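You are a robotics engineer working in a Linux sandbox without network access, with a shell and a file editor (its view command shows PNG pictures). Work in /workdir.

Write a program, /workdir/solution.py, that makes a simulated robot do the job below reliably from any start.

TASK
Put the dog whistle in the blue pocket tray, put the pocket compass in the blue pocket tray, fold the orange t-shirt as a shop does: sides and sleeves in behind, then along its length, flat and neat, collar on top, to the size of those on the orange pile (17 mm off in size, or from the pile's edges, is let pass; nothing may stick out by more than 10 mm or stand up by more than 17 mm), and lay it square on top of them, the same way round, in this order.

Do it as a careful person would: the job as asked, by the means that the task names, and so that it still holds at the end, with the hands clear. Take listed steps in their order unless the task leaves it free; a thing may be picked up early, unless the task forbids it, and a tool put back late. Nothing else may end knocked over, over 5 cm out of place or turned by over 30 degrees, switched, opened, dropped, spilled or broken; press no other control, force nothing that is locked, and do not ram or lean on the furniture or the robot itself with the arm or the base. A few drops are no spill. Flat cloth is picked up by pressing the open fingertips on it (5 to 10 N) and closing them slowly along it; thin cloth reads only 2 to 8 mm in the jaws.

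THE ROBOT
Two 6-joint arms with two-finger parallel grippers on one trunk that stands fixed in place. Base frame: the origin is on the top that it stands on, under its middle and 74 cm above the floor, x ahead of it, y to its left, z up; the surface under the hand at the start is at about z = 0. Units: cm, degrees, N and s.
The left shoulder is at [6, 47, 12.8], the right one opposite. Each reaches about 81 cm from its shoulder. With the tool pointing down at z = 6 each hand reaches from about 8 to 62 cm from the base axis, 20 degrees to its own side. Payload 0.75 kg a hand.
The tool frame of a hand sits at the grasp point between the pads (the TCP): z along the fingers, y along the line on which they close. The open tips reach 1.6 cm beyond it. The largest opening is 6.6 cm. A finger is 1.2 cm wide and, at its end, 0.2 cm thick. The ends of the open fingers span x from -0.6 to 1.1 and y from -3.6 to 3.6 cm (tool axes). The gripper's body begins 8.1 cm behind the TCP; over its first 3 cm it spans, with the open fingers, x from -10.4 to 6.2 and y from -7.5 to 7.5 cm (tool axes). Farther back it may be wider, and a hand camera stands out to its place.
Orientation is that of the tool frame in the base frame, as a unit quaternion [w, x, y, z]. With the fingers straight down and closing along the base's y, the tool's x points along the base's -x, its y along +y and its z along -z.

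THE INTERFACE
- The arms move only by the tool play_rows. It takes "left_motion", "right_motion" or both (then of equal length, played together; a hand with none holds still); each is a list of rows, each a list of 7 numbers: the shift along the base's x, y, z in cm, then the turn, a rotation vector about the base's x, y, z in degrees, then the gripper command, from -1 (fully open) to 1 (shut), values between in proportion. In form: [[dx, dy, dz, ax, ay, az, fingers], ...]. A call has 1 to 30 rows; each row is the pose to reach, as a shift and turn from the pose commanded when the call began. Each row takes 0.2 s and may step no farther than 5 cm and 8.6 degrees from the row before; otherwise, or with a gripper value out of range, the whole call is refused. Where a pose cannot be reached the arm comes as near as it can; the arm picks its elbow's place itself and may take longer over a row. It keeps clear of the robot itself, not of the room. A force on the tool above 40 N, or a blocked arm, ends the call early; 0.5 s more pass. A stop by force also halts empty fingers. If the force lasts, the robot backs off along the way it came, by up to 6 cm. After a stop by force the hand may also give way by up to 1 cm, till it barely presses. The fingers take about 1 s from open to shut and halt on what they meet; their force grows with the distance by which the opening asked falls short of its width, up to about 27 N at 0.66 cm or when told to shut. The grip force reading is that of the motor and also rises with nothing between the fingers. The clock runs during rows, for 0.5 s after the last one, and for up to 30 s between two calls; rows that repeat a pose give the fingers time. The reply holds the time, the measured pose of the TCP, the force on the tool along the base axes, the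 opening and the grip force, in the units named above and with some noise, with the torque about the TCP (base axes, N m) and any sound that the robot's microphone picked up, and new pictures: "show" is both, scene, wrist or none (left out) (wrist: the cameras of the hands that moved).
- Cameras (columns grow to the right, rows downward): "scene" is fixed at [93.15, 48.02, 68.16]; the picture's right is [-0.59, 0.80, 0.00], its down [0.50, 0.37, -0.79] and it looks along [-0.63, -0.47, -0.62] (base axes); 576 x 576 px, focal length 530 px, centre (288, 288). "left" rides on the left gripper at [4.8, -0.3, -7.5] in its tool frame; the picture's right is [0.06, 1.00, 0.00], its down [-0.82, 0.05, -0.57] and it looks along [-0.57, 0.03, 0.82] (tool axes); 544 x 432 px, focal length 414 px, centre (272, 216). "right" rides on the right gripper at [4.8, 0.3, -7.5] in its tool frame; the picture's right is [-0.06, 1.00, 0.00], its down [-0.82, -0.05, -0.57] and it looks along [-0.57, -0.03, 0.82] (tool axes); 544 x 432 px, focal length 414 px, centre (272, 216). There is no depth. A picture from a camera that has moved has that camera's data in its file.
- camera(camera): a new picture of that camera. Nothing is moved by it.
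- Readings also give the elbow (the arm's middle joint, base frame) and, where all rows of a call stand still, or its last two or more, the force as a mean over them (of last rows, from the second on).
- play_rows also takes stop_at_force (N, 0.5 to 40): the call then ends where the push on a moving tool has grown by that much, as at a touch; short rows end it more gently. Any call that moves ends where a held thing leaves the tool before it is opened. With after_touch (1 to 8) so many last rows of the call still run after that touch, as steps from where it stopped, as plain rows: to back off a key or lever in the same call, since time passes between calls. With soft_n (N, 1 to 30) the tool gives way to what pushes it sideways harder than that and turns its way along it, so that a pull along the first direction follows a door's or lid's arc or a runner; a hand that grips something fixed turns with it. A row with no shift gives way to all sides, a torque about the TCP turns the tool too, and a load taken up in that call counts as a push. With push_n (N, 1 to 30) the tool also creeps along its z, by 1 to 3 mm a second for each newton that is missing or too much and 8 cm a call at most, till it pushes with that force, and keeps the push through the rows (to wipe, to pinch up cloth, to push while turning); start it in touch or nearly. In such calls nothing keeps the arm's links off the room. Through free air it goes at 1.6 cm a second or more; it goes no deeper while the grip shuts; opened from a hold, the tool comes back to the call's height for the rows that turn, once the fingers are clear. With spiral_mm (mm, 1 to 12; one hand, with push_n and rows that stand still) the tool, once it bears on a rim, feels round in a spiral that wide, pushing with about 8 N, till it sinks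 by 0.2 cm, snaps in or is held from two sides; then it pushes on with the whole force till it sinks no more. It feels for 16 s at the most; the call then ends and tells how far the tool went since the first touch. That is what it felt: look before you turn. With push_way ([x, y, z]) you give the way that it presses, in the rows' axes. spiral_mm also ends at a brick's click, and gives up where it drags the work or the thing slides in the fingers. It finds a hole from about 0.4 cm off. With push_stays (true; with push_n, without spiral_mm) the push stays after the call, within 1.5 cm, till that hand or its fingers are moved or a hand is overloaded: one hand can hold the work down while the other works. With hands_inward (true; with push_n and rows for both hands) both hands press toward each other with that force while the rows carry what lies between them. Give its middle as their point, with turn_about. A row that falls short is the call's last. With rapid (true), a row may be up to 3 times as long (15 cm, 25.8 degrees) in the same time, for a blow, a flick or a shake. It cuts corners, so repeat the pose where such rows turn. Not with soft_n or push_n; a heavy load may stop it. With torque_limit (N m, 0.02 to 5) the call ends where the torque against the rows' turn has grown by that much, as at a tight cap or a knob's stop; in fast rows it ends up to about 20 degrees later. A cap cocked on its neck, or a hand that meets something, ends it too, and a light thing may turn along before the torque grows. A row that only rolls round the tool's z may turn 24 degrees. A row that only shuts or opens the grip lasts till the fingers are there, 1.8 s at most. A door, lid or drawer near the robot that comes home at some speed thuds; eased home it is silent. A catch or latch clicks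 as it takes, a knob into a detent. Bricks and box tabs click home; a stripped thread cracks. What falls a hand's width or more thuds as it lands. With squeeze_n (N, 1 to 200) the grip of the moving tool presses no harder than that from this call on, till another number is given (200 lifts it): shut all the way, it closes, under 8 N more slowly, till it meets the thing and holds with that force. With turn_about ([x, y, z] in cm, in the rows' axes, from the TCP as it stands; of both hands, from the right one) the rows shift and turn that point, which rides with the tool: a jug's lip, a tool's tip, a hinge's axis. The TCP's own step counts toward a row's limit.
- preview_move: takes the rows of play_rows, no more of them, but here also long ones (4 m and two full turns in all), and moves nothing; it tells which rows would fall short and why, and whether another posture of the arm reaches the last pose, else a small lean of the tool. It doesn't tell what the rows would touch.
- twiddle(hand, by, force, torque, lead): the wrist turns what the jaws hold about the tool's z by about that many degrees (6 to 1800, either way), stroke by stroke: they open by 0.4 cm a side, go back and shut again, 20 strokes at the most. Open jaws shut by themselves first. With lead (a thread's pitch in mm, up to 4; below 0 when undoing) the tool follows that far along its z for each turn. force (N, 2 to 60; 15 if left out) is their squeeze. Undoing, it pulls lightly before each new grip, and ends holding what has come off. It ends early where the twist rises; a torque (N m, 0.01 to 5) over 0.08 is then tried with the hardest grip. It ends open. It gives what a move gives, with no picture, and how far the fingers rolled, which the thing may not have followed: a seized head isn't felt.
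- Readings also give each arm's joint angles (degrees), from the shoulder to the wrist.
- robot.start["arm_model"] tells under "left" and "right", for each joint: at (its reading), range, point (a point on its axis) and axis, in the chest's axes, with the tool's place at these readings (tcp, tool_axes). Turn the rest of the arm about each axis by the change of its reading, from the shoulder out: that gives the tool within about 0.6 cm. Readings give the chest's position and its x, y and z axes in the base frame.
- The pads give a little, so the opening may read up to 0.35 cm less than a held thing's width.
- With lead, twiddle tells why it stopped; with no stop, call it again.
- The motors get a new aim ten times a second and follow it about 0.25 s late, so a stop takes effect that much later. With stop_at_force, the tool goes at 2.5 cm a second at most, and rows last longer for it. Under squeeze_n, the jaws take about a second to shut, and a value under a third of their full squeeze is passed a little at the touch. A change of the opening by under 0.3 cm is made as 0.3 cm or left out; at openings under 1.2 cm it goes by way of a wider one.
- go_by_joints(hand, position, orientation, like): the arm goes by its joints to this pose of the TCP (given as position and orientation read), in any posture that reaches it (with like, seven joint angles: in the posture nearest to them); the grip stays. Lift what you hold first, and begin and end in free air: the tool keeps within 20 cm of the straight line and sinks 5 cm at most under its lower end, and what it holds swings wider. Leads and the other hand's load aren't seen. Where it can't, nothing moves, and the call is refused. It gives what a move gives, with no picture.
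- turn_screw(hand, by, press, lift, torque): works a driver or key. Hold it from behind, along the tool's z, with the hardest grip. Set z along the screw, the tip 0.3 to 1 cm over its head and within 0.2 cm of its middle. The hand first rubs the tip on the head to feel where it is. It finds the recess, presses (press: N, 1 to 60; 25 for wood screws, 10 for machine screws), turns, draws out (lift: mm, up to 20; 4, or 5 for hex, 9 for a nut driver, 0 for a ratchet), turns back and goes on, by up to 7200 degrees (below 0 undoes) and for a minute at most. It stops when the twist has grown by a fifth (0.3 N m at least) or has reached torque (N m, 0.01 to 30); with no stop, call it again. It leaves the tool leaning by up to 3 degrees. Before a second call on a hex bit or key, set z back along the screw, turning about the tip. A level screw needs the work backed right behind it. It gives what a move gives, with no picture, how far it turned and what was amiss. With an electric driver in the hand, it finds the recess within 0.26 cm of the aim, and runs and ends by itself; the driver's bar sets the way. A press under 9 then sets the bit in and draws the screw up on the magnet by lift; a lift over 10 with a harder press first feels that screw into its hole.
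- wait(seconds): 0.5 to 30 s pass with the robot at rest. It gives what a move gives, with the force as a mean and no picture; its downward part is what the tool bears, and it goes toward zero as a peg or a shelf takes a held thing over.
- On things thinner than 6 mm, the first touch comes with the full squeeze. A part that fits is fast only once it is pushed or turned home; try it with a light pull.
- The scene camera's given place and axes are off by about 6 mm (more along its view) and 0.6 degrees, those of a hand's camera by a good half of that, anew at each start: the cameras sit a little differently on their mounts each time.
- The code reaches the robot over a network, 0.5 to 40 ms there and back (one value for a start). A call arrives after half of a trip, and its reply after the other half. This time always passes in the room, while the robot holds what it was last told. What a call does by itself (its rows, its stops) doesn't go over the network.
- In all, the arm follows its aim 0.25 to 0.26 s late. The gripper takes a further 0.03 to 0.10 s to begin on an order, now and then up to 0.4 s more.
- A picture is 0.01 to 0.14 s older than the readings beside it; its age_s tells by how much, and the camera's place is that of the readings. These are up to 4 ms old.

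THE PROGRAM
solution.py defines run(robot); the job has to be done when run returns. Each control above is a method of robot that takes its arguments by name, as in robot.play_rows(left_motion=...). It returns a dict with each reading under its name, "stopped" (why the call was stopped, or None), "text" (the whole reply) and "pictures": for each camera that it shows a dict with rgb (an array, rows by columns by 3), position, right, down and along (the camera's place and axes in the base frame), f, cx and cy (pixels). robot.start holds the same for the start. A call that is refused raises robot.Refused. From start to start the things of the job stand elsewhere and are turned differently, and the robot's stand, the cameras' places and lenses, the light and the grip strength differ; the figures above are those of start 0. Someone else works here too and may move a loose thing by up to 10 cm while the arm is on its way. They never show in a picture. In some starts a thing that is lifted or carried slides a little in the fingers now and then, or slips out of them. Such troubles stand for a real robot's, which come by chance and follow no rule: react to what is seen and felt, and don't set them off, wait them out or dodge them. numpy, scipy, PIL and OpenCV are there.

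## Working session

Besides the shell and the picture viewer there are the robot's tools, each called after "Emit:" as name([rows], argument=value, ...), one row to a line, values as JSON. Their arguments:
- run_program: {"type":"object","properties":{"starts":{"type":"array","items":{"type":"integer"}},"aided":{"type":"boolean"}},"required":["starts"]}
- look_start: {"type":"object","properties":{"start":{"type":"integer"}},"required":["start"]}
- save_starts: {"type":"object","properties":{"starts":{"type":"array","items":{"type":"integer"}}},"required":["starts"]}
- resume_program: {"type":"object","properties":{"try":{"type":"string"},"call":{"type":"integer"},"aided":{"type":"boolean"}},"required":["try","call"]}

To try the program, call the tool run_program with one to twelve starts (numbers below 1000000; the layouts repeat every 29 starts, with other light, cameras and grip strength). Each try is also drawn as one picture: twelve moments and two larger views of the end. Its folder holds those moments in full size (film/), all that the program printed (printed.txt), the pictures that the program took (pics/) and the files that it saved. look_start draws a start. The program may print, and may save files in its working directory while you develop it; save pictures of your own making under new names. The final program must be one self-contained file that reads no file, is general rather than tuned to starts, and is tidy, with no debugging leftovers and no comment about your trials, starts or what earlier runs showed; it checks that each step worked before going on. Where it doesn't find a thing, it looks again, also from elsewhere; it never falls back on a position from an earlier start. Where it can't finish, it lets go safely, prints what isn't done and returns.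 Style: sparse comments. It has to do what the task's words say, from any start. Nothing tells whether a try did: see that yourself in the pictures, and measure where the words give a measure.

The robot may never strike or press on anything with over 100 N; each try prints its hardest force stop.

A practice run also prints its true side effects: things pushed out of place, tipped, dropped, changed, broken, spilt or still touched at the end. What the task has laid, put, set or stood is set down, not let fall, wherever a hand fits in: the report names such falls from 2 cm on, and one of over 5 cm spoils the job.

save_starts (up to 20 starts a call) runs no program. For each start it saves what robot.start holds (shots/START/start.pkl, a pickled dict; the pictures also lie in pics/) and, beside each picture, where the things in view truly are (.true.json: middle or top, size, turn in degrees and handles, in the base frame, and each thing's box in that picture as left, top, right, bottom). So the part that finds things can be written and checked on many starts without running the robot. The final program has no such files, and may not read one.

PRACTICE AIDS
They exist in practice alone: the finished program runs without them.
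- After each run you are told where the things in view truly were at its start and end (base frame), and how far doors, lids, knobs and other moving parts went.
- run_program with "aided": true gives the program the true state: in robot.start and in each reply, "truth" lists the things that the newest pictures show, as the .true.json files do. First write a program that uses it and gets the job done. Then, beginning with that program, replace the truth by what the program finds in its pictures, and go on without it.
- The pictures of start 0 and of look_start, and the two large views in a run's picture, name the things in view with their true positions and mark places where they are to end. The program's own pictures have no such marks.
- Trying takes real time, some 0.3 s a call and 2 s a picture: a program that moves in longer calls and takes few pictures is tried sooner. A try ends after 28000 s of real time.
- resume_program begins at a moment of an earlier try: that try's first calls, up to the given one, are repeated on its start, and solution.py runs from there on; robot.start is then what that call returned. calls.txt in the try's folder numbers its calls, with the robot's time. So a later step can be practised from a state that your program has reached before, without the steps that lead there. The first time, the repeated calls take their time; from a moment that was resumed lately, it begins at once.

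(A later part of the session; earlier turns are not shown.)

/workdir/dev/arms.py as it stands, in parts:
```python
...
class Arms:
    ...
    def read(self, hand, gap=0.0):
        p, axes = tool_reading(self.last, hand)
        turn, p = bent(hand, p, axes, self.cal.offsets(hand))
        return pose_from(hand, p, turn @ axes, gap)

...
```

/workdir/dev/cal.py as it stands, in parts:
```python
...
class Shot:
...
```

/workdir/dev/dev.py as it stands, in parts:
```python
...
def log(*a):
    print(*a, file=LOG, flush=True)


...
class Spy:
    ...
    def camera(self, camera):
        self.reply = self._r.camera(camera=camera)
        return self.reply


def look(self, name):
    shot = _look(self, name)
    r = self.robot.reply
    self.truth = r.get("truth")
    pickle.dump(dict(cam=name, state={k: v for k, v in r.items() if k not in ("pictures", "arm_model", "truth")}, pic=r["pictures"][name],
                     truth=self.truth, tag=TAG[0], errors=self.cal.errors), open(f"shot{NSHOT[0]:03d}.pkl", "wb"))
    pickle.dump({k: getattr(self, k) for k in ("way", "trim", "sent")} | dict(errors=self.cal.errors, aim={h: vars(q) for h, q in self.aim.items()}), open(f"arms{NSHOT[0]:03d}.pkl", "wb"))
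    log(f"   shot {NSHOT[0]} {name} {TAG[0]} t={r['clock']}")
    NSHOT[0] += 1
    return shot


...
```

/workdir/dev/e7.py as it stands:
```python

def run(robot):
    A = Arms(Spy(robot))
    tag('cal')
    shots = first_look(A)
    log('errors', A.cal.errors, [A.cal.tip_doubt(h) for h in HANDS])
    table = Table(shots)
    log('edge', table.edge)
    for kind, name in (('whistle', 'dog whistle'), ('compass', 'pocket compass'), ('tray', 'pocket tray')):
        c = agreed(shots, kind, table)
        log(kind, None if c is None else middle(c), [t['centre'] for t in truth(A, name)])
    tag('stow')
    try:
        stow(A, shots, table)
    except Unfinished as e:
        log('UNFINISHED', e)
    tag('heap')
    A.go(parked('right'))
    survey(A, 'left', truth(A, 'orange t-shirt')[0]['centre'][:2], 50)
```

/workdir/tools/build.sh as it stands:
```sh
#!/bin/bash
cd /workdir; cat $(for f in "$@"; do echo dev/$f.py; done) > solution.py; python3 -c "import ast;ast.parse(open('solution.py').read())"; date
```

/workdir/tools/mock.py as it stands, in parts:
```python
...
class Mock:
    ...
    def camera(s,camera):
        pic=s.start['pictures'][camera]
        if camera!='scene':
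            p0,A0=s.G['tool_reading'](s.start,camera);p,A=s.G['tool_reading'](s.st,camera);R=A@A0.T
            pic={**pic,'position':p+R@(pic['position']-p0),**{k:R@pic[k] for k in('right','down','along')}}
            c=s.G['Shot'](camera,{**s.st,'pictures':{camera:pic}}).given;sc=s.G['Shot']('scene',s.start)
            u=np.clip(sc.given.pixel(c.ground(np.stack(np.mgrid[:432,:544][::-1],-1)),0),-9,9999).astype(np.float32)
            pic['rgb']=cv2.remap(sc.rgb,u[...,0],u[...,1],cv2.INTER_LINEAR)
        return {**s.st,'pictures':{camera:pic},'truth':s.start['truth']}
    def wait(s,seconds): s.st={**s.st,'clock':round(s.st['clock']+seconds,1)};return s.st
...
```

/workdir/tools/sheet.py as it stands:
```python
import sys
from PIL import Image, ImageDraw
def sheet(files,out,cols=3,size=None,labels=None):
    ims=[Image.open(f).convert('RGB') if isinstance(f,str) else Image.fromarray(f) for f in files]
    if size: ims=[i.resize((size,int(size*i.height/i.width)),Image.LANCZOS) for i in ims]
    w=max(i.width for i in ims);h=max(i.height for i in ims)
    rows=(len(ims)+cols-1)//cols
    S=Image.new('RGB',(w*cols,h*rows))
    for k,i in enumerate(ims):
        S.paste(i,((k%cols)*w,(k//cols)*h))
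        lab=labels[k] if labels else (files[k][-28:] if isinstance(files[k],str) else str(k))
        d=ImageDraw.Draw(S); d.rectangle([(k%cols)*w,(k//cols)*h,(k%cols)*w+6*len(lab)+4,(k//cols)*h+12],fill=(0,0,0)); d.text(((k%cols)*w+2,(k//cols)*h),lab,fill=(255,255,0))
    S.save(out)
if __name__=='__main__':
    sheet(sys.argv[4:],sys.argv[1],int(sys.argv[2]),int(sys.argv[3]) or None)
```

Emit:
run_program(starts=[0,2,6,9,12,13,14,17,21,23,24,27], aided=true)

```text
start 0: the program crashed; ended at 2 s after 3 calls; force stops 0; side effects: none; picture: runs/007_start0/film.png
truly, at the start (base frame, cm): dog whistle middle [50.6, -10.0, 0.9], turned -24.0 degrees; blue pocket tray top [51.2, -25.1, 0.4], turned 71.0 degrees; pocket compass middle [43.4, 0.5, 0.9], turned -152.0 degrees; orange t-shirt middle [43.9, 33.8, 2.2], its own corners (two of the hem, then the upper outer ends) [[48.2, 31.9, 0.1], [44.6, 35.2, 2.2], [52.4, 27.4, 0.3], [46.9, 41.3, 0.1]], the middle of its top edge [34.1, 25.8, 0.4], 24% lying open; folded orange t-shirt middle [24.2, -27.4, 3.1], turned 77.0 degrees; folded orange t-shirt middle [23.3, -27.3, 1.0], turned 75.0 degrees; pocket tray middle [51.2, -25.1, 1.4], turned 71.0 degrees
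truly, at the end (base frame, cm): dog whistle middle [50.6, -10.0, 0.9], turned -24.0 degrees; blue pocket tray top [51.2, -25.1, 0.4], turned 71.0 degrees; pocket compass middle [43.4, 0.5, 0.9], turned -152.0 degrees; orange t-shirt middle [43.9, 33.8, 2.2], its own corners (two of the hem, then the upper outer ends) [[48.2, 31.9, 0.1], [44.6, 35.2, 2.2], [52.4, 27.4, 0.3], [46.9, 41.3, 0.1]], the middle of its top edge [34.1, 25.8, 0.4], 24% lying open; folded orange t-shirt middle [24.2, -27.4, 3.1], turned 77.0 degrees; folded orange t-shirt middle [23.3, -27.3, 1.0], turned 75.0 degrees; pocket tray middle [51.2, -25.1, 1.4], turned 71.0 degrees
Traceback (most recent call last):
  File "solution.py", line 789, in run
    shots = first_look(A)
  File "solution.py", line 572, in first_look
    shots += [arms.look(h) for h in HANDS]
              ~~~~~~~~~^^^
  File "solution.py", line 761, in look
    shot = _look(self, name)
  File "solution.py", line 453, in look
    shot = Shot(name, self.robot.camera(camera=name))
  File "solution.py", line 239, in __init__
    self.tool = tool_reading(reply, name) if name in HANDS else None
                ~~~~~~~~~~~~^^^^^^^^^^^^^
  File "solution.py", line 188, in tool_reading
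    w, x, y, z = reply[hand + "_orientation"]
                 ~~~~~^^^^^^^^^^^^^^^^^^^^^^^
KeyError: 'left_orientation'

start 2: the program crashed; ended at 2 s after 3 calls; force stops 0; side effects: none; picture: runs/007_start2/film.png
truly, at the start (base frame, cm): dog whistle middle [39.6, -8.1, 0.9], turned 152.0 degrees; blue pocket tray top [52.4, -31.8, 0.4], turned 72.0 degrees; pocket compass middle [44.7, 7.1, 0.9], turned -60.0 degrees; orange t-shirt middle [38.9, 38.3, 2.2], its own corners (two of the hem, then the upper outer ends) [[43.1, 36.5, 0.1], [39.5, 39.8, 2.2], [47.4, 32.0, 0.3], [41.8, 45.9, 0.1]], the middle of its top edge [29.1, 30.2, 0.4], 24% lying open; folded orange t-shirt middle [29.3, -32.2, 3.1], turned 74.0 degrees; folded orange t-shirt middle [28.3, -32.3, 1.0], turned 72.0 degrees; pocket tray middle [52.4, -31.8, 1.4], turned 72.0 degrees
truly, at the end (base frame, cm): dog whistle middle [39.6, -8.1, 0.9], turned 152.0 degrees; blue pocket tray top [52.4, -31.8, 0.4], turned 72.0 degrees; pocket compass middle [44.7, 7.1, 0.9], turned -60.0 degrees; orange t-shirt middle [38.9, 38.3, 2.2], its own corners (two of the hem, then the upper outer ends) [[43.1, 36.5, 0.1], [39.5, 39.8, 2.2], [47.4, 32.0, 0.3], [41.8, 45.9, 0.1]], the middle of its top edge [29.1, 30.2, 0.4], 24% lying open; folded orange t-shirt middle [29.3, -32.2, 3.1], turned 74.0 degrees; folded orange t-shirt middle [28.3, -32.3, 1.0], turned 72.0 degrees; pocket tray middle [52.4, -31.8, 1.4], turned 72.0 degrees
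Traceback (most recent call last):
  File "solution.py", line 789, in run
    shots = first_look(A)
  File "solution.py", line 572, in first_look
    shots += [arms.look(h) for h in HANDS]
              ~~~~~~~~~^^^
  File "solution.py", line 761, in look
    shot = _look(self, name)
  File "solution.py", line 453, in look
    shot = Shot(name, self.robot.camera(camera=name))
  File "solution.py", line 239, in __init__
    self.tool = tool_reading(reply, name) if name in HANDS else None
                ~~~~~~~~~~~~^^^^^^^^^^^^^
  File "solution.py", line 188, in tool_reading
    w, x, y, z = reply[hand + "_orientation"]
                 ~~~~~^^^^^^^^^^^^^^^^^^^^^^^
KeyError: 'left_orientation'

start 6: the program crashed; ended at 3 s after 3 calls; force stops 0; side effects: none; picture: runs/007_start6/film.png
truly, at the start (base frame, cm): dog whistle middle [43.5, 3.5, 0.9], turned 128.0 degrees; blue pocket tray top [46.1, -23.2, 0.4], turned 100.0 degrees; pocket compass middle [51.3, 3.5, 0.9], turned 173.0 degrees; orange t-shirt middle [44.0, 38.2, 2.2], its own corners (two of the hem, then the upper outer ends) [[47.1, 34.8, 0.1], [45.2, 39.2, 2.2], [49.2, 28.8, 0.3], [49.8, 43.8, 0.1]], the middle of its top edge [31.8, 34.8, 0.4], 24% lying open; pocket tray middle [46.1, -23.2, 1.4], turned 100.0 degrees; folded orange t-shirt middle [23.9, -28.1, 3.1], turned 70.0 degrees; folded orange t-shirt middle [23.0, -28.4, 1.0], turned 68.0 degrees
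truly, at the end (base frame, cm): dog whistle middle [43.5, 3.5, 0.9], turned 128.0 degrees; blue pocket tray top [46.1, -23.2, 0.4], turned 100.0 degrees; pocket compass middle [51.3, 3.5, 0.9], turned 173.0 degrees; orange t-shirt middle [44.0, 38.2, 2.2], its own corners (two of the hem, then the upper outer ends) [[47.1, 34.8, 0.1], [45.2, 39.2, 2.2], [49.2, 28.8, 0.3], [49.8, 43.8, 0.1]], the middle of its top edge [31.8, 34.8, 0.4], 24% lying open; folded orange t-shirt middle [23.9, -28.1, 3.1], turned 70.0 degrees; folded orange t-shirt middle [23.0, -28.4, 1.0], turned 68.0 degrees; pocket tray middle [46.1, -23.2, 1.4], turned 100.0 degrees
Traceback (most recent call last):
  File "solution.py", line 789, in run
    shots = first_look(A)
  File "solution.py", line 572, in first_look
    shots += [arms.look(h) for h in HANDS]
              ~~~~~~~~~^^^
  File "solution.py", line 761, in look
    shot = _look(self, name)
  File "solution.py", line 453, in look
    shot = Shot(name, self.robot.camera(camera=name))
  File "solution.py", line 239, in __init__
    self.tool = tool_reading(reply, name) if name in HANDS else None
                ~~~~~~~~~~~~^^^^^^^^^^^^^
  File "solution.py", line 188, in tool_reading
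    w, x, y, z = reply[hand + "_orientation"]
                 ~~~~~^^^^^^^^^^^^^^^^^^^^^^^
KeyError: 'left_orientation'

start 9: the program crashed; ended at 2 s after 3 calls; force stops 0; side effects: none; picture: runs/007_start9/film.png
truly, at the start (base frame, cm): dog whistle middle [44.2, -8.6, 0.9], turned 98.0 degrees; blue pocket tray top [49.6, -25.1, 0.4], turned 113.0 degrees; pocket compass middle [24.8, 3.0, 0.9], turned 167.0 degrees; orange t-shirt middle [33.4, 36.7, 2.2], its own corners (two of the hem, then the upper outer ends) [[36.5, 33.2, 0.1], [34.6, 37.7, 2.2], [38.5, 27.3, 0.3], [39.2, 42.3, 0.1]], the middle of its top edge [21.2, 33.4, 0.4], 24% lying open; folded orange t-shirt middle [23.0, -27.2, 3.1], turned 72.0 degrees; folded orange t-shirt middle [22.1, -27.4, 1.0], turned 70.0 degrees; pocket tray middle [49.6, -25.1, 1.4], turned 113.0 degrees
truly, at the end (base frame, cm): dog whistle middle [44.2, -8.6, 0.9], turned 98.0 degrees; blue pocket tray top [49.6, -25.1, 0.4], turned 113.0 degrees; pocket compass middle [24.8, 3.0, 0.9], turned 167.0 degrees; orange t-shirt middle [33.4, 36.7, 2.2], its own corners (two of the hem, then the upper outer ends) [[36.5, 33.2, 0.1], [34.6, 37.7, 2.2], [38.5, 27.3, 0.3], [39.2, 42.3, 0.1]], the middle of its top edge [21.2, 33.4, 0.4], 24% lying open; folded orange t-shirt middle [23.0, -27.2, 3.1], turned 72.0 degrees; folded orange t-shirt middle [22.1, -27.4, 1.0], turned 70.0 degrees; pocket tray middle [49.6, -25.1, 1.4], turned 113.0 degrees
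Traceback (most recent call last):
  File "solution.py", line 789, in run
    shots = first_look(A)
  File "solution.py", line 572, in first_look
    shots += [arms.look(h) for h in HANDS]
              ~~~~~~~~~^^^
  File "solution.py", line 761, in look
    shot = _look(self, name)
  File "solution.py", line 453, in look
    shot = Shot(name, self.robot.camera(camera=name))
  File "solution.py", line 239, in __init__
    self.tool = tool_reading(reply, name) if name in HANDS else None
                ~~~~~~~~~~~~^^^^^^^^^^^^^
  File "solution.py", line 188, in tool_reading
    w, x, y, z = reply[hand + "_orientation"]
                 ~~~~~^^^^^^^^^^^^^^^^^^^^^^^
KeyError: 'left_orientation'

start 12: the program crashed; ended at 2 s after 3 calls; force stops 0; side effects: none; picture: runs/007_start12/film.png
truly, at the start (base frame, cm): dog whistle middle [37.4, -0.2, 0.9], turned 93.0 degrees; blue pocket tray top [40.6, -25.3, 0.4], turned 122.0 degrees; pocket compass middle [17.1, -1.9, 0.9], turned 113.0 degrees; orange t-shirt middle [31.7, 31.6, 2.2], its own corners (two of the hem, then the upper outer ends) [[36.1, 30.5, 0.1], [32.0, 33.1, 2.2], [41.1, 26.7, 0.3], [33.4, 39.5, 0.1]], the middle of its top edge [23.3, 22.1, 0.4], 24% lying open; folded orange t-shirt middle [15.2, -27.9, 3.1], turned 66.0 degrees; pocket tray middle [40.6, -25.3, 1.4], turned 122.0 degrees; folded orange t-shirt middle [14.3, -28.3, 1.0], turned 63.0 degrees
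truly, at the end (base frame, cm): dog whistle middle [37.4, -0.2, 0.9], turned 93.0 degrees; blue pocket tray top [40.6, -25.3, 0.4], turned 122.0 degrees; pocket compass middle [17.1, -1.9, 0.9], turned 113.0 degrees; orange t-shirt middle [31.7, 31.6, 2.2], its own corners (two of the hem, then the upper outer ends) [[36.1, 30.5, 0.1], [32.0, 33.1, 2.2], [41.1, 26.7, 0.3], [33.4, 39.5, 0.1]], the middle of its top edge [23.3, 22.1, 0.4], 24% lying open; folded orange t-shirt middle [15.2, -27.9, 3.1], turned 66.0 degrees; folded orange t-shirt middle [14.3, -28.3, 1.0], turned 63.0 degrees; pocket tray middle [40.6, -25.3, 1.4], turned 122.0 degrees
Traceback (most recent call last):
  File "solution.py", line 789, in run
    shots = first_look(A)
  File "solution.py", line 572, in first_look
    shots += [arms.look(h) for h in HANDS]
              ~~~~~~~~~^^^
  File "solution.py", line 761, in look
    shot = _look(self, name)
  File "solution.py", line 453, in look
    shot = Shot(name, self.robot.camera(camera=name))
  File "solution.py", line 239, in __init__
    self.tool = tool_reading(reply, name) if name in HANDS else None
                ~~~~~~~~~~~~^^^^^^^^^^^^^
  File "solution.py", line 188, in tool_reading
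    w, x, y, z = reply[hand + "_orientation"]
                 ~~~~~^^^^^^^^^^^^^^^^^^^^^^^
KeyError: 'left_orientation'

start 13: the program crashed; ended at 2 s after 3 calls; force stops 0; side effects: none; picture: runs/007_start13/film.png
truly, at the start (base frame, cm): dog whistle middle [39.9, -5.5, 0.9], turned 146.0 degrees; blue pocket tray top [28.1, -37.1, 0.4], turned 85.0 degrees; pocket compass middle [19.1, -3.7, 0.9], turned 53.0 degrees; orange t-shirt middle [26.8, 31.5, 2.2], its own corners (two of the hem, then the upper outer ends) [[31.4, 31.2, 0.1], [26.9, 33.1, 2.2], [37.0, 28.3, 0.3], [27.2, 39.6, 0.1]], the middle of its top edge [20.2, 20.7, 0.4], 24% lying open; folded orange t-shirt middle [6.3, -24.0, 3.1], turned 85.0 degrees; folded orange t-shirt middle [5.3, -23.9, 1.0], turned 83.0 degrees; pocket tray middle [28.1, -37.1, 1.4], turned 85.0 degrees
truly, at the end (base frame, cm): dog whistle middle [39.9, -5.5, 0.9], turned 146.0 degrees; blue pocket tray top [28.1, -37.1, 0.4], turned 85.0 degrees; pocket compass middle [19.1, -3.7, 0.9], turned 53.0 degrees; orange t-shirt middle [26.8, 31.5, 2.2], its own corners (two of the hem, then the upper outer ends) [[31.4, 31.2, 0.1], [26.9, 33.1, 2.2], [37.0, 28.3, 0.3], [27.2, 39.6, 0.1]], the middle of its top edge [20.2, 20.7, 0.4], 24% lying open; folded orange t-shirt middle [6.3, -24.0, 3.1], turned 85.0 degrees; folded orange t-shirt middle [5.3, -23.9, 1.0], turned 83.0 degrees; pocket tray middle [28.1, -37.1, 1.4], turned 85.0 degrees
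Traceback (most recent call last):
  File "solution.py", line 789, in run
    shots = first_look(A)
  File "solution.py", line 572, in first_look
    shots += [arms.look(h) for h in HANDS]
              ~~~~~~~~~^^^
  File "solution.py", line 761, in look
    shot = _look(self, name)
  File "solution.py", line 453, in look
    shot = Shot(name, self.robot.camera(camera=name))
  File "solution.py", line 239, in __init__
    self.tool = tool_reading(reply, name) if name in HANDS else None
                ~~~~~~~~~~~~^^^^^^^^^^^^^
  File "solution.py", line 188, in tool_reading
    w, x, y, z = reply[hand + "_orientation"]
                 ~~~~~^^^^^^^^^^^^^^^^^^^^^^^
KeyError: 'left_orientation'

start 14: the program crashed; ended at 2 s after 3 calls; force stops 0; side effects: none; picture: runs/007_start14/film.png
truly, at the start (base frame, cm): dog whistle middle [32.5, -3.0, 0.9], turned 153.0 degrees; blue pocket tray top [40.1, -37.0, 0.4], turned 120.0 degrees; pocket compass middle [30.6, 7.0, 0.9], turned 103.0 degrees; orange t-shirt middle [34.6, 36.1, 2.2], its own corners (two of the hem, then the upper outer ends) [[39.1, 35.2, 0.1], [34.9, 37.7, 2.2], [44.3, 31.7, 0.3], [35.8, 44.1, 0.1]], the middle of its top edge [26.8, 26.1, 0.4], 24% lying open; folded orange t-shirt middle [16.5, -22.5, 3.1], turned 73.0 degrees; folded orange t-shirt middle [15.5, -22.7, 1.0], turned 71.0 degrees; pocket tray middle [40.1, -37.0, 1.4], turned 120.0 degrees
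truly, at the end (base frame, cm): dog whistle middle [32.5, -3.0, 0.9], turned 153.0 degrees; blue pocket tray top [40.1, -37.0, 0.4], turned 120.0 degrees; pocket compass middle [30.6, 7.0, 0.9], turned 103.0 degrees; orange t-shirt middle [34.6, 36.1, 2.2], its own corners (two of the hem, then the upper outer ends) [[39.1, 35.2, 0.1], [34.9, 37.7, 2.2], [44.3, 31.7, 0.3], [35.8, 44.1, 0.1]], the middle of its top edge [26.8, 26.1, 0.4], 24% lying open; folded orange t-shirt middle [16.5, -22.5, 3.1], turned 73.0 degrees; folded orange t-shirt middle [15.5, -22.7, 1.0], turned 71.0 degrees; pocket tray middle [40.1, -37.0, 1.4], turned 120.0 degrees
Traceback (most recent call last):
  File "solution.py", line 789, in run
    shots = first_look(A)
  File "solution.py", line 572, in first_look
    shots += [arms.look(h) for h in HANDS]
              ~~~~~~~~~^^^
  File "solution.py", line 761, in look
    shot = _look(self, name)
  File "solution.py", line 453, in look
    shot = Shot(name, self.robot.camera(camera=name))
  File "solution.py", line 239, in __init__
    self.tool = tool_reading(reply, name) if name in HANDS else None
                ~~~~~~~~~~~~^^^^^^^^^^^^^
  File "solution.py", line 188, in tool_reading
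    w, x, y, z = reply[hand + "_orientation"]
                 ~~~~~^^^^^^^^^^^^^^^^^^^^^^^
KeyError: 'left_orientation'

start 17: the program crashed; ended at 3 s after 3 calls; force stops 0; side effects: none; picture: runs/007_start17/film.png
truly, at the start (base frame, cm): dog whistle middle [54.2, -5.8, 0.9], turned 111.0 degrees; blue pocket tray top [48.6, -24.8, 0.4], turned 78.0 degrees; pocket compass middle [33.6, 7.9, 0.9], turned 27.0 degrees; orange t-shirt middle [36.1, 34.5, 2.2], its own corners (two of the hem, then the upper outer ends) [[40.5, 33.4, 0.1], [36.4, 36.1, 2.2], [45.5, 29.6, 0.3], [37.8, 42.4, 0.1]], the middle of its top edge [27.7, 25.0, 0.4], 24% lying open
truly, at the end (base frame, cm): dog whistle middle [54.2, -5.8, 0.9], turned 111.0 degrees; blue pocket tray top [48.6, -24.8, 0.4], turned 78.0 degrees; pocket compass middle [33.6, 7.9, 0.9], turned 27.0 degrees; orange t-shirt middle [36.1, 34.5, 2.2], its own corners (two of the hem, then the upper outer ends) [[40.5, 33.4, 0.1], [36.4, 36.1, 2.2], [45.5, 29.6, 0.3], [37.8, 42.4, 0.1]], the middle of its top edge [27.7, 25.0, 0.4], 24% lying open; folded orange t-shirt middle [23.6, -23.5, 3.1], turned 66.0 degrees; folded orange t-shirt middle [22.7, -23.9, 1.0], turned 63.0 degrees; pocket tray middle [48.6, -24.8, 1.4], turned 78.0 degrees
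Traceback (most recent call last):
  File "solution.py", line 789, in run
    shots = first_look(A)
  File "solution.py", line 572, in first_look
    shots += [arms.look(h) for h in HANDS]
              ~~~~~~~~~^^^
  File "solution.py", line 761, in look
    shot = _look(self, name)
  File "solution.py", line 453, in look
    shot = Shot(name, self.robot.camera(camera=name))
  File "solution.py", line 239, in __init__
    self.tool = tool_reading(reply, name) if name in HANDS else None
                ~~~~~~~~~~~~^^^^^^^^^^^^^
  File "solution.py", line 188, in tool_reading
    w, x, y, z = reply[hand + "_orientation"]
                 ~~~~~^^^^^^^^^^^^^^^^^^^^^^^
KeyError: 'left_orientation'

start 21: the program crashed; ended at 3 s after 3 calls; force stops 0; side effects: none; picture: runs/007_start21/film.png
truly, at the start (base frame, cm): dog whistle middle [31.5, -5.3, 0.9], turned -116.0 degrees; blue pocket tray top [51.6, -28.5, 0.4], turned 73.0 degrees; pocket compass middle [48.3, 11.0, 0.9], turned 47.0 degrees; orange t-shirt middle [38.0, 36.8, 2.2], its own corners (two of the hem, then the upper outer ends) [[42.1, 34.7, 0.1], [38.7, 38.3, 2.2], [46.1, 29.9, 0.3], [41.4, 44.2, 0.1]], the middle of its top edge [27.7, 29.4, 0.4], 24% lying open; folded orange t-shirt middle [31.1, -27.0, 3.1], turned 93.0 degrees; folded orange t-shirt middle [30.0, -27.6, 1.0], turned 91.0 degrees; pocket tray middle [51.6, -28.5, 1.4], turned 73.0 degrees
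truly, at the end (base frame, cm): dog whistle middle [31.5, -5.3, 0.9], turned -116.0 degrees; blue pocket tray top [51.6, -28.5, 0.4], turned 73.0 degrees; pocket compass middle [48.3, 11.0, 0.9], turned 47.0 degrees; orange t-shirt middle [38.0, 36.8, 2.2], its own corners (two of the hem, then the upper outer ends) [[42.1, 34.7, 0.1], [38.7, 38.3, 2.2], [46.1, 29.9, 0.3], [41.4, 44.2, 0.1]], the middle of its top edge [27.7, 29.4, 0.4], 24% lying open; folded orange t-shirt middle [31.1, -27.0, 3.1], turned 93.0 degrees; folded orange t-shirt middle [30.0, -27.6, 1.0], turned 91.0 degrees; pocket tray middle [51.6, -28.5, 1.4], turned 73.0 degrees
Traceback (most recent call last):
  File "solution.py", line 789, in run
    shots = first_look(A)
  File "solution.py", line 572, in first_look
    shots += [arms.look(h) for h in HANDS]
              ~~~~~~~~~^^^
  File "solution.py", line 761, in look
    shot = _look(self, name)
  File "solution.py", line 453, in look
    shot = Shot(name, self.robot.camera(camera=name))
  File "solution.py", line 239, in __init__
    self.tool = tool_reading(reply, name) if name in HANDS else None
                ~~~~~~~~~~~~^^^^^^^^^^^^^
  File "solution.py", line 188, in tool_reading
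    w, x, y, z = reply[hand + "_orientation"]
                 ~~~~~^^^^^^^^^^^^^^^^^^^^^^^
KeyError: 'left_orientation'

start 23: the program crashed; ended at 3 s after 3 calls; force stops 0; side effects: none; picture: runs/007_start23/film.png
truly, at the start (base frame, cm): dog whistle middle [26.1, -2.5, 0.9], turned 99.0 degrees; blue pocket tray top [36.6, -21.3, 0.4], turned 102.0 degrees; pocket compass middle [14.8, 8.3, 0.9], turned -13.0 degrees; orange t-shirt middle [31.4, 35.8, 2.2], its own corners (two of the hem, then the upper outer ends) [[35.5, 33.5, 0.1], [32.2, 37.2, 2.2], [39.2, 28.5, 0.3], [35.2, 43.0, 0.1]], the middle of its top edge [20.9, 28.8, 0.4], 24% lying open; pocket tray middle [36.6, -21.3, 1.4], turned 102.0 degrees; folded orange t-shirt middle [11.2, -21.4, 3.1], turned 108.0 degrees; folded orange t-shirt middle [10.3, -22.4, 1.0], turned 105.0 degrees
truly, at the end (base frame, cm): dog whistle middle [26.1, -2.5, 0.9], turned 99.0 degrees; blue pocket tray top [36.6, -21.3, 0.4], turned 102.0 degrees; pocket compass middle [14.8, 8.3, 0.9], turned -13.0 degrees; orange t-shirt middle [31.4, 35.8, 2.2], its own corners (two of the hem, then the upper outer ends) [[35.5, 33.5, 0.1], [32.2, 37.2, 2.2], [39.2, 28.5, 0.3], [35.2, 43.0, 0.1]], the middle of its top edge [20.9, 28.8, 0.4], 24% lying open; folded orange t-shirt middle [11.2, -21.4, 3.1], turned 108.0 degrees; folded orange t-shirt middle [10.3, -22.4, 1.0], turned 105.0 degrees; pocket tray middle [36.6, -21.3, 1.4], turned 102.0 degrees
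Traceback (most recent call last):
  File "solution.py", line 789, in run
    shots = first_look(A)
  File "solution.py", line 572, in first_look
    shots += [arms.look(h) for h in HANDS]
              ~~~~~~~~~^^^
  File "solution.py", line 761, in look
    shot = _look(self, name)
  File "solution.py", line 453, in look
    shot = Shot(name, self.robot.camera(camera=name))
  File "solution.py", line 239, in __init__
    self.tool = tool_reading(reply, name) if name in HANDS else None
                ~~~~~~~~~~~~^^^^^^^^^^^^^
  File "solution.py", line 188, in tool_reading
    w, x, y, z = reply[hand + "_orientation"]
                 ~~~~~^^^^^^^^^^^^^^^^^^^^^^^
KeyError: 'left_orientation'

start 24: the program crashed; ended at 2 s after 3 calls; force stops 0; side effects: none; picture: runs/007_start24/film.png
truly, at the start (base frame, cm): dog whistle middle [48.0, -32.0, 0.9], turned 93.0 degrees; blue pocket tray top [52.6, -47.9, 0.4], turned 76.0 degrees; pocket compass middle [27.7, -20.2, 0.9], turned 90.0 degrees; orange t-shirt middle [39.6, 18.3, 2.2], its own corners (two of the hem, then the upper outer ends) [[43.3, 15.6, 0.1], [40.6, 19.6, 2.2], [46.5, 10.2, 0.3], [44.2, 25.0, 0.1]], the middle of its top edge [28.3, 12.7, 0.4], 24% lying open; folded orange t-shirt middle [31.5, -52.4, 3.1], turned 87.0 degrees; folded orange t-shirt middle [30.5, -52.4, 1.0], turned 84.0 degrees; pocket tray middle [52.6, -47.9, 1.4], turned 76.0 degrees
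truly, at the end (base frame, cm): dog whistle middle [48.0, -32.0, 0.9], turned 93.0 degrees; blue pocket tray top [52.6, -47.9, 0.4], turned 76.0 degrees; pocket compass middle [27.7, -20.2, 0.9], turned 90.0 degrees; orange t-shirt middle [39.6, 18.3, 2.2], its own corners (two of the hem, then the upper outer ends) [[43.3, 15.6, 0.1], [40.6, 19.6, 2.2], [46.5, 10.2, 0.3], [44.2, 25.0, 0.1]], the middle of its top edge [28.3, 12.7, 0.4], 24% lying open; folded orange t-shirt middle [31.5, -52.4, 3.1], turned 87.0 degrees; folded orange t-shirt middle [30.5, -52.4, 1.0], turned 84.0 degrees
Traceback (most recent call last):
  File "solution.py", line 789, in run
    shots = first_look(A)
  File "solution.py", line 572, in first_look
    shots += [arms.look(h) for h in HANDS]
              ~~~~~~~~~^^^
  File "solution.py", line 761, in look
    shot = _look(self, name)
  File "solution.py", line 453, in look
    shot = Shot(name, self.robot.camera(camera=name))
  File "solution.py", line 239, in __init__
    self.tool = tool_reading(reply, name) if name in HANDS else None
                ~~~~~~~~~~~~^^^^^^^^^^^^^
  File "solution.py", line 188, in tool_reading
    w, x, y, z = reply[hand + "_orientation"]
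                 ~~~~~^^^^^^^^^^^^^^^^^^^^^^^
KeyError: 'left_orientation'

start 27: the program crashed; ended at 2 s after 3 calls; force stops 0; side effects: none; picture: runs/007_start27/film.png
truly, at the start (base frame, cm): dog whistle middle [48.3, 1.4, 0.9], turned -119.0 degrees; blue pocket tray top [47.3, -33.3, 0.4], turned 95.0 degrees; pocket compass middle [41.1, 5.0, 0.9], turned 60.0 degrees; orange t-shirt middle [34.2, 22.5, 2.2], its own corners (two of the hem, then the upper outer ends) [[37.6, 19.4, 0.1], [35.3, 23.7, 2.2], [40.2, 13.7, 0.3], [39.4, 28.7, 0.1]], the middle of its top edge [22.4, 18.1, 0.4], 24% lying open; folded orange t-shirt middle [22.5, -27.1, 3.1], turned 112.0 degrees; folded orange t-shirt middle [21.6, -27.9, 1.0], turned 109.0 degrees; pocket tray middle [47.3, -33.3, 1.4], turned 95.0 degrees
truly, at the end (base frame, cm): dog whistle middle [48.3, 1.4, 0.9], turned -119.0 degrees; blue pocket tray top [47.3, -33.3, 0.4], turned 95.0 degrees; pocket compass middle [41.1, 5.0, 0.9], turned 60.0 degrees; orange t-shirt middle [34.2, 22.5, 2.2], its own corners (two of the hem, then the upper outer ends) [[37.6, 19.4, 0.1], [35.3, 23.7, 2.2], [40.2, 13.7, 0.3], [39.4, 28.7, 0.1]], the middle of its top edge [22.4, 18.1, 0.4], 24% lying open; folded orange t-shirt middle [22.5, -27.1, 3.1], turned 112.0 degrees; folded orange t-shirt middle [21.6, -27.9, 1.0], turned 109.0 degrees; pocket tray middle [47.3, -33.3, 1.4], turned 95.0 degrees
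Traceback (most recent call last):
  File "solution.py", line 789, in run
    shots = first_look(A)
  File "solution.py", line 572, in first_look
    shots += [arms.look(h) for h in HANDS]
              ~~~~~~~~~^^^
  File "solution.py", line 761, in look
    shot = _look(self, name)
  File "solution.py", line 453, in look
    shot = Shot(name, self.robot.camera(camera=name))
  File "solution.py", line 239, in __init__
    self.tool = tool_reading(reply, name) if name in HANDS else None
                ~~~~~~~~~~~~^^^^^^^^^^^^^
  File "solution.py", line 188, in tool_reading
    w, x, y, z = reply[hand + "_orientation"]
                 ~~~~~^^^^^^^^^^^^^^^^^^^^^^^
KeyError: 'left_orientation'
```

```bash
cd /workdir
python3 - <<'EOF'
s=open('/workdir/dev/arms.py').read()
s=s.replace("shot = Shot(name, self.robot.camera(camera=name))","shot = Shot(name, {**self.last, **self.robot.camera(camera=name)})")
open('/workdir/dev/arms.py','w').write(s)
s=open('/workdir/dev/dev.py').read()
s=s.replace("    r = self.robot.reply\n","    r = {**self.last, **self.robot.reply}\n")
s+='''
def run(robot):
    try:
        trial(robot)
    except Exception:
        log(traceback.format_exc())
        print("EXC", traceback.format_exc().splitlines()[-1][:100])

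'''
open('/workdir/dev/dev.py','w').write(s)
s=open('/workdir/dev/e7.py').read().replace("def run(robot)","def trial(robot)")
open('/workdir/dev/e7.py','w').write(s)
s=open('/workdir/tools/mock.py').read().replace("return {**s.st,'pictures':{camera:pic}","return {'pictures':{camera:pic}")
open('/workdir/tools/mock.py','w').write(s)
EOF
tools/build.sh core cal arms see things dev e7 && OMP_NUM_THREADS=1 timeout 300 python3 tools/mock.py 0 2>&1 | grep -v "shot\| t=" | cut -c1-170 | head
```

```text
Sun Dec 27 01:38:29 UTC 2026
== cal
errors [0. 0. 0. 0. 0. 0. 0. 0. 0. 0. 0. 0. 0. 0. 0. 0. 0. 0. 0. 0. 0. 0. 0. 0.
 0. 0. 0. 0. 0. 0.] [0, 0]
edge 61.25
whistle [ 49.7 -10. ] [[50.6, -10.0, 0.9]]
compass [43.   0.1] [[43.4, 0.5, 0.9]]
tray [ 51.1 -25.6] [[51.2, -25.1, 1.4]]
== stow
UNFINISHED the tray is not to be seen from near by
== heap
```

Emit:
run_program(starts=[0], aided=true)

```text
start 0: the program ran to its end; ended at 90 s after 59 calls; force stops 0; side effects: none; picture: runs/008_start0/film.png
truly, at the start (base frame, cm): dog whistle middle [50.6, -10.0, 0.9], turned -24.0 degrees; blue pocket tray top [51.2, -25.1, 0.4], turned 71.0 degrees; pocket compass middle [43.4, 0.5, 0.9], turned -152.0 degrees; orange t-shirt middle [43.9, 33.8, 2.2], its own corners (two of the hem, then the upper outer ends) [[48.2, 31.9, 0.1], [44.6, 35.2, 2.2], [52.4, 27.4, 0.3], [46.9, 41.3, 0.1]], the middle of its top edge [34.1, 25.8, 0.4], 24% lying open; folded orange t-shirt middle [24.2, -27.4, 3.1], turned 77.0 degrees; folded orange t-shirt middle [23.3, -27.3, 1.0], turned 75.0 degrees; pocket tray middle [51.2, -25.1, 1.4], turned 71.0 degrees
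truly, at the end (base frame, cm): dog whistle middle [50.6, -10.0, 0.9], turned -24.0 degrees; blue pocket tray top [51.2, -25.1, 0.4], turned 71.0 degrees; pocket compass middle [43.4, 0.5, 0.9], turned -152.0 degrees; orange t-shirt middle [43.9, 33.8, 2.2], its own corners (two of the hem, then the upper outer ends) [[48.2, 31.9, 0.1], [44.6, 35.2, 2.2], [52.4, 27.4, 0.3], [46.9, 41.3, 0.1]], the middle of its top edge [34.1, 25.8, 0.4], 24% lying open; folded orange t-shirt middle [24.2, -27.4, 3.1], turned 77.0 degrees; folded orange t-shirt middle [23.3, -27.3, 1.0], turned 75.0 degrees; pocket tray middle [51.2, -25.1, 1.4], turned 71.0 degrees
```

```bash
cd /workdir && grep -v shot runs/008_start0/log.txt | cut -c1-185 | head -40; python3 tools/shots.py view/a.png 6 270 008 all left,right,scene .
```

```text
== cal
 t=1.5 r=2 move l p=[21.8 17.  19.7] e=[-0.2  0.  -0.3] tr=[ 0.1 -0.   0.1] F=[  6. -10.   2.] w=6.6 | r p=[ 22.  -17.1  20.1] e=[ 0.  -0.1  0.1] tr=[-0.  0. -0.] F=[ 7. 11.  4.] w=6.6
 t=5.4 r=9 move l p=[42.  16.9 21.9] e=[ 0.  -0.1 -0.1] tr=[0.1 0.  0.2] F=[-13.  10.  -8.] w=6.6 | r p=[ 42.  -17.   21.9] e=[ 0.   0.  -0.1] tr=[-0.  0.  0.] F=[-14. -12.  -8.] w=6.6
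 t=8.2 r=16 move l p=[30.3 15.9 23.6] e=[ 0.3 -0.1 -0.4] tr=[-0.1  0.1  0.3] F=[ 10. -12.   4.] w=6.6 | r p=[ 30.  -16.   23.7] e=[-0.  -0.  -0.3] tr=[-0.   0.   0.1] F=[ 9. 12.  6.] w=
 t=12.1 r=24 move l p=[29.5 30.4 49.4] e=[-0.4  0.3  0.3] tr=[ 0.1 -0.1  0.2] F=[-1. -1. -9.] w=6.6 | r p=[ 29.6 -30.2  49.2] e=[-0.3 -0.2  0.1] tr=[0.1 0.1 0.1] F=[ -1.  -1. -10.] w=6.
 t=14.8 r=32 move l p=[36.3 16.4 44.4] e=[-0.1  0.4  0.1] tr=[ 0.1 -0.2  0.2] F=[ 2. -1.  6.] w=6.6
 t=19.2 r=38 move l p=[23.9 41.6 31.9] e=[-0.1 -0.4 -0.1] tr=[ 0.2 -0.1  0.2] F=[ 6. -1.  6.] w=6.6
 t=20.5 r=40 move r p=[ 36.3 -16.4  44. ] e=[-0.2 -0.4 -0.2] tr=[0.2 0.2 0.2] F=[-2. -3. -2.] w=6.6
 t=24.4 r=44 move r p=[ 24.2 -39.6  32.4] e=[0.2 0.4 0.4] tr=[0.2 0.1 0. ] F=[7. 3. 8.] w=6.6
errors [-0.1 -0.1  0.1  0.2 -0.2 -0.4 -1.5  0.6 -0.   4.9  0.9  4.7  0.2  0.
  0.1 -0.1  0.1  0.  -1.4 -0.1 -0.7  3.5  1.8 -1.7 -0.3  0.4  0.3 -0.2
 -0.2 -0.1] [np.float64(0.10092407058393217), np.float64(0.08896544861878469)]
edge 61.25
whistle [50.  -9.1] [[50.6, -10.0, 0.9]]
compass [43.3  0.9] [[43.4, 0.5, 0.9]]
tray [ 50.9 -24.9] [[51.2, -25.1, 1.4]]
== stow
 t=55.7 r=108 move r p=[ 44.6 -27.9  24. ] e=[ 0.1  0.1 -0. ] tr=[0.1 0.  0.1] F=[-11.  -6.  -7.] w=6.6
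 t=59.4 r=114 move r p=[28.7 -9.6 42.1] e=[ 0.   0.1 -0.3] tr=[0.1 0.  0.2] F=[ 0. -1. -6.] w=6.6
 t=62.1 r=118 move r p=[ 35.5 -33.4  43.4] e=[-0.4  0.7  0.3] tr=[ 0.3 -0.3  0.1] F=[ 9.  3. 11.] w=6.6
 t=64.5 r=122 move r p=[ 37.6 -24.9  42.6] e=[-0.2 -0.5  0.2] tr=[ 0.4 -0.1  0. ] F=[0. 0. 7.] w=6.6
 t=68.5 r=128 move r p=[ 45.  -27.9  24.1] e=[0.3 0.  0.1] tr=[ 0.3 -0.1 -0. ] F=[-15.  -7.  -8.] w=6.6
 t=72.1 r=132 move r p=[28.9 -9.9 41.8] e=[ 0.3 -0.2 -0.6] tr=[ 0.2 -0.   0.2] F=[ 1.  0. -4.] w=6.6
 t=74.7 r=136 move r p=[ 35.5 -33.8  43.3] e=[-0.4  0.3  0.2] tr=[ 0.3 -0.1  0.2] F=[9. 3. 9.] w=6.6
 t=77.2 r=140 move r p=[ 37.7 -24.7  42.3] e=[-0.2 -0.3 -0.1] tr=[ 0.4 -0.   0.2] F=[1. 1. 6.] w=6.6
 t=80.0 r=144 move r p=[20.1 -4.6 40.4] e=[ 0.6 -0.4 -0. ] tr=[0.2 0.2 0.2] F=[-1. -2.  1.] w=6.6
 t=82.5 r=148 move r p=[35.7 -0.7 40.8] e=[-0.3 -0.2  0.4] tr=[0.3 0.2 0.1] F=[ -9. -12. -13.] w=6.6
UNFINISHED the tray is not to be seen
== heap
 t=86.0 r=153 move r p=[ 23.8 -39.6  32.4] e=[-0.2  0.4  0.4] tr=[ 0.4  0.1 -0.1] F=[7. 4. 7.] w=6.6
 t=89.0 r=156 move l p=[43.7 33.6 41.1] e=[-0.1 -0.2  0. ] tr=[0.2 0.  0.2] F=[ -9.   5. -11.] w=6.6
```

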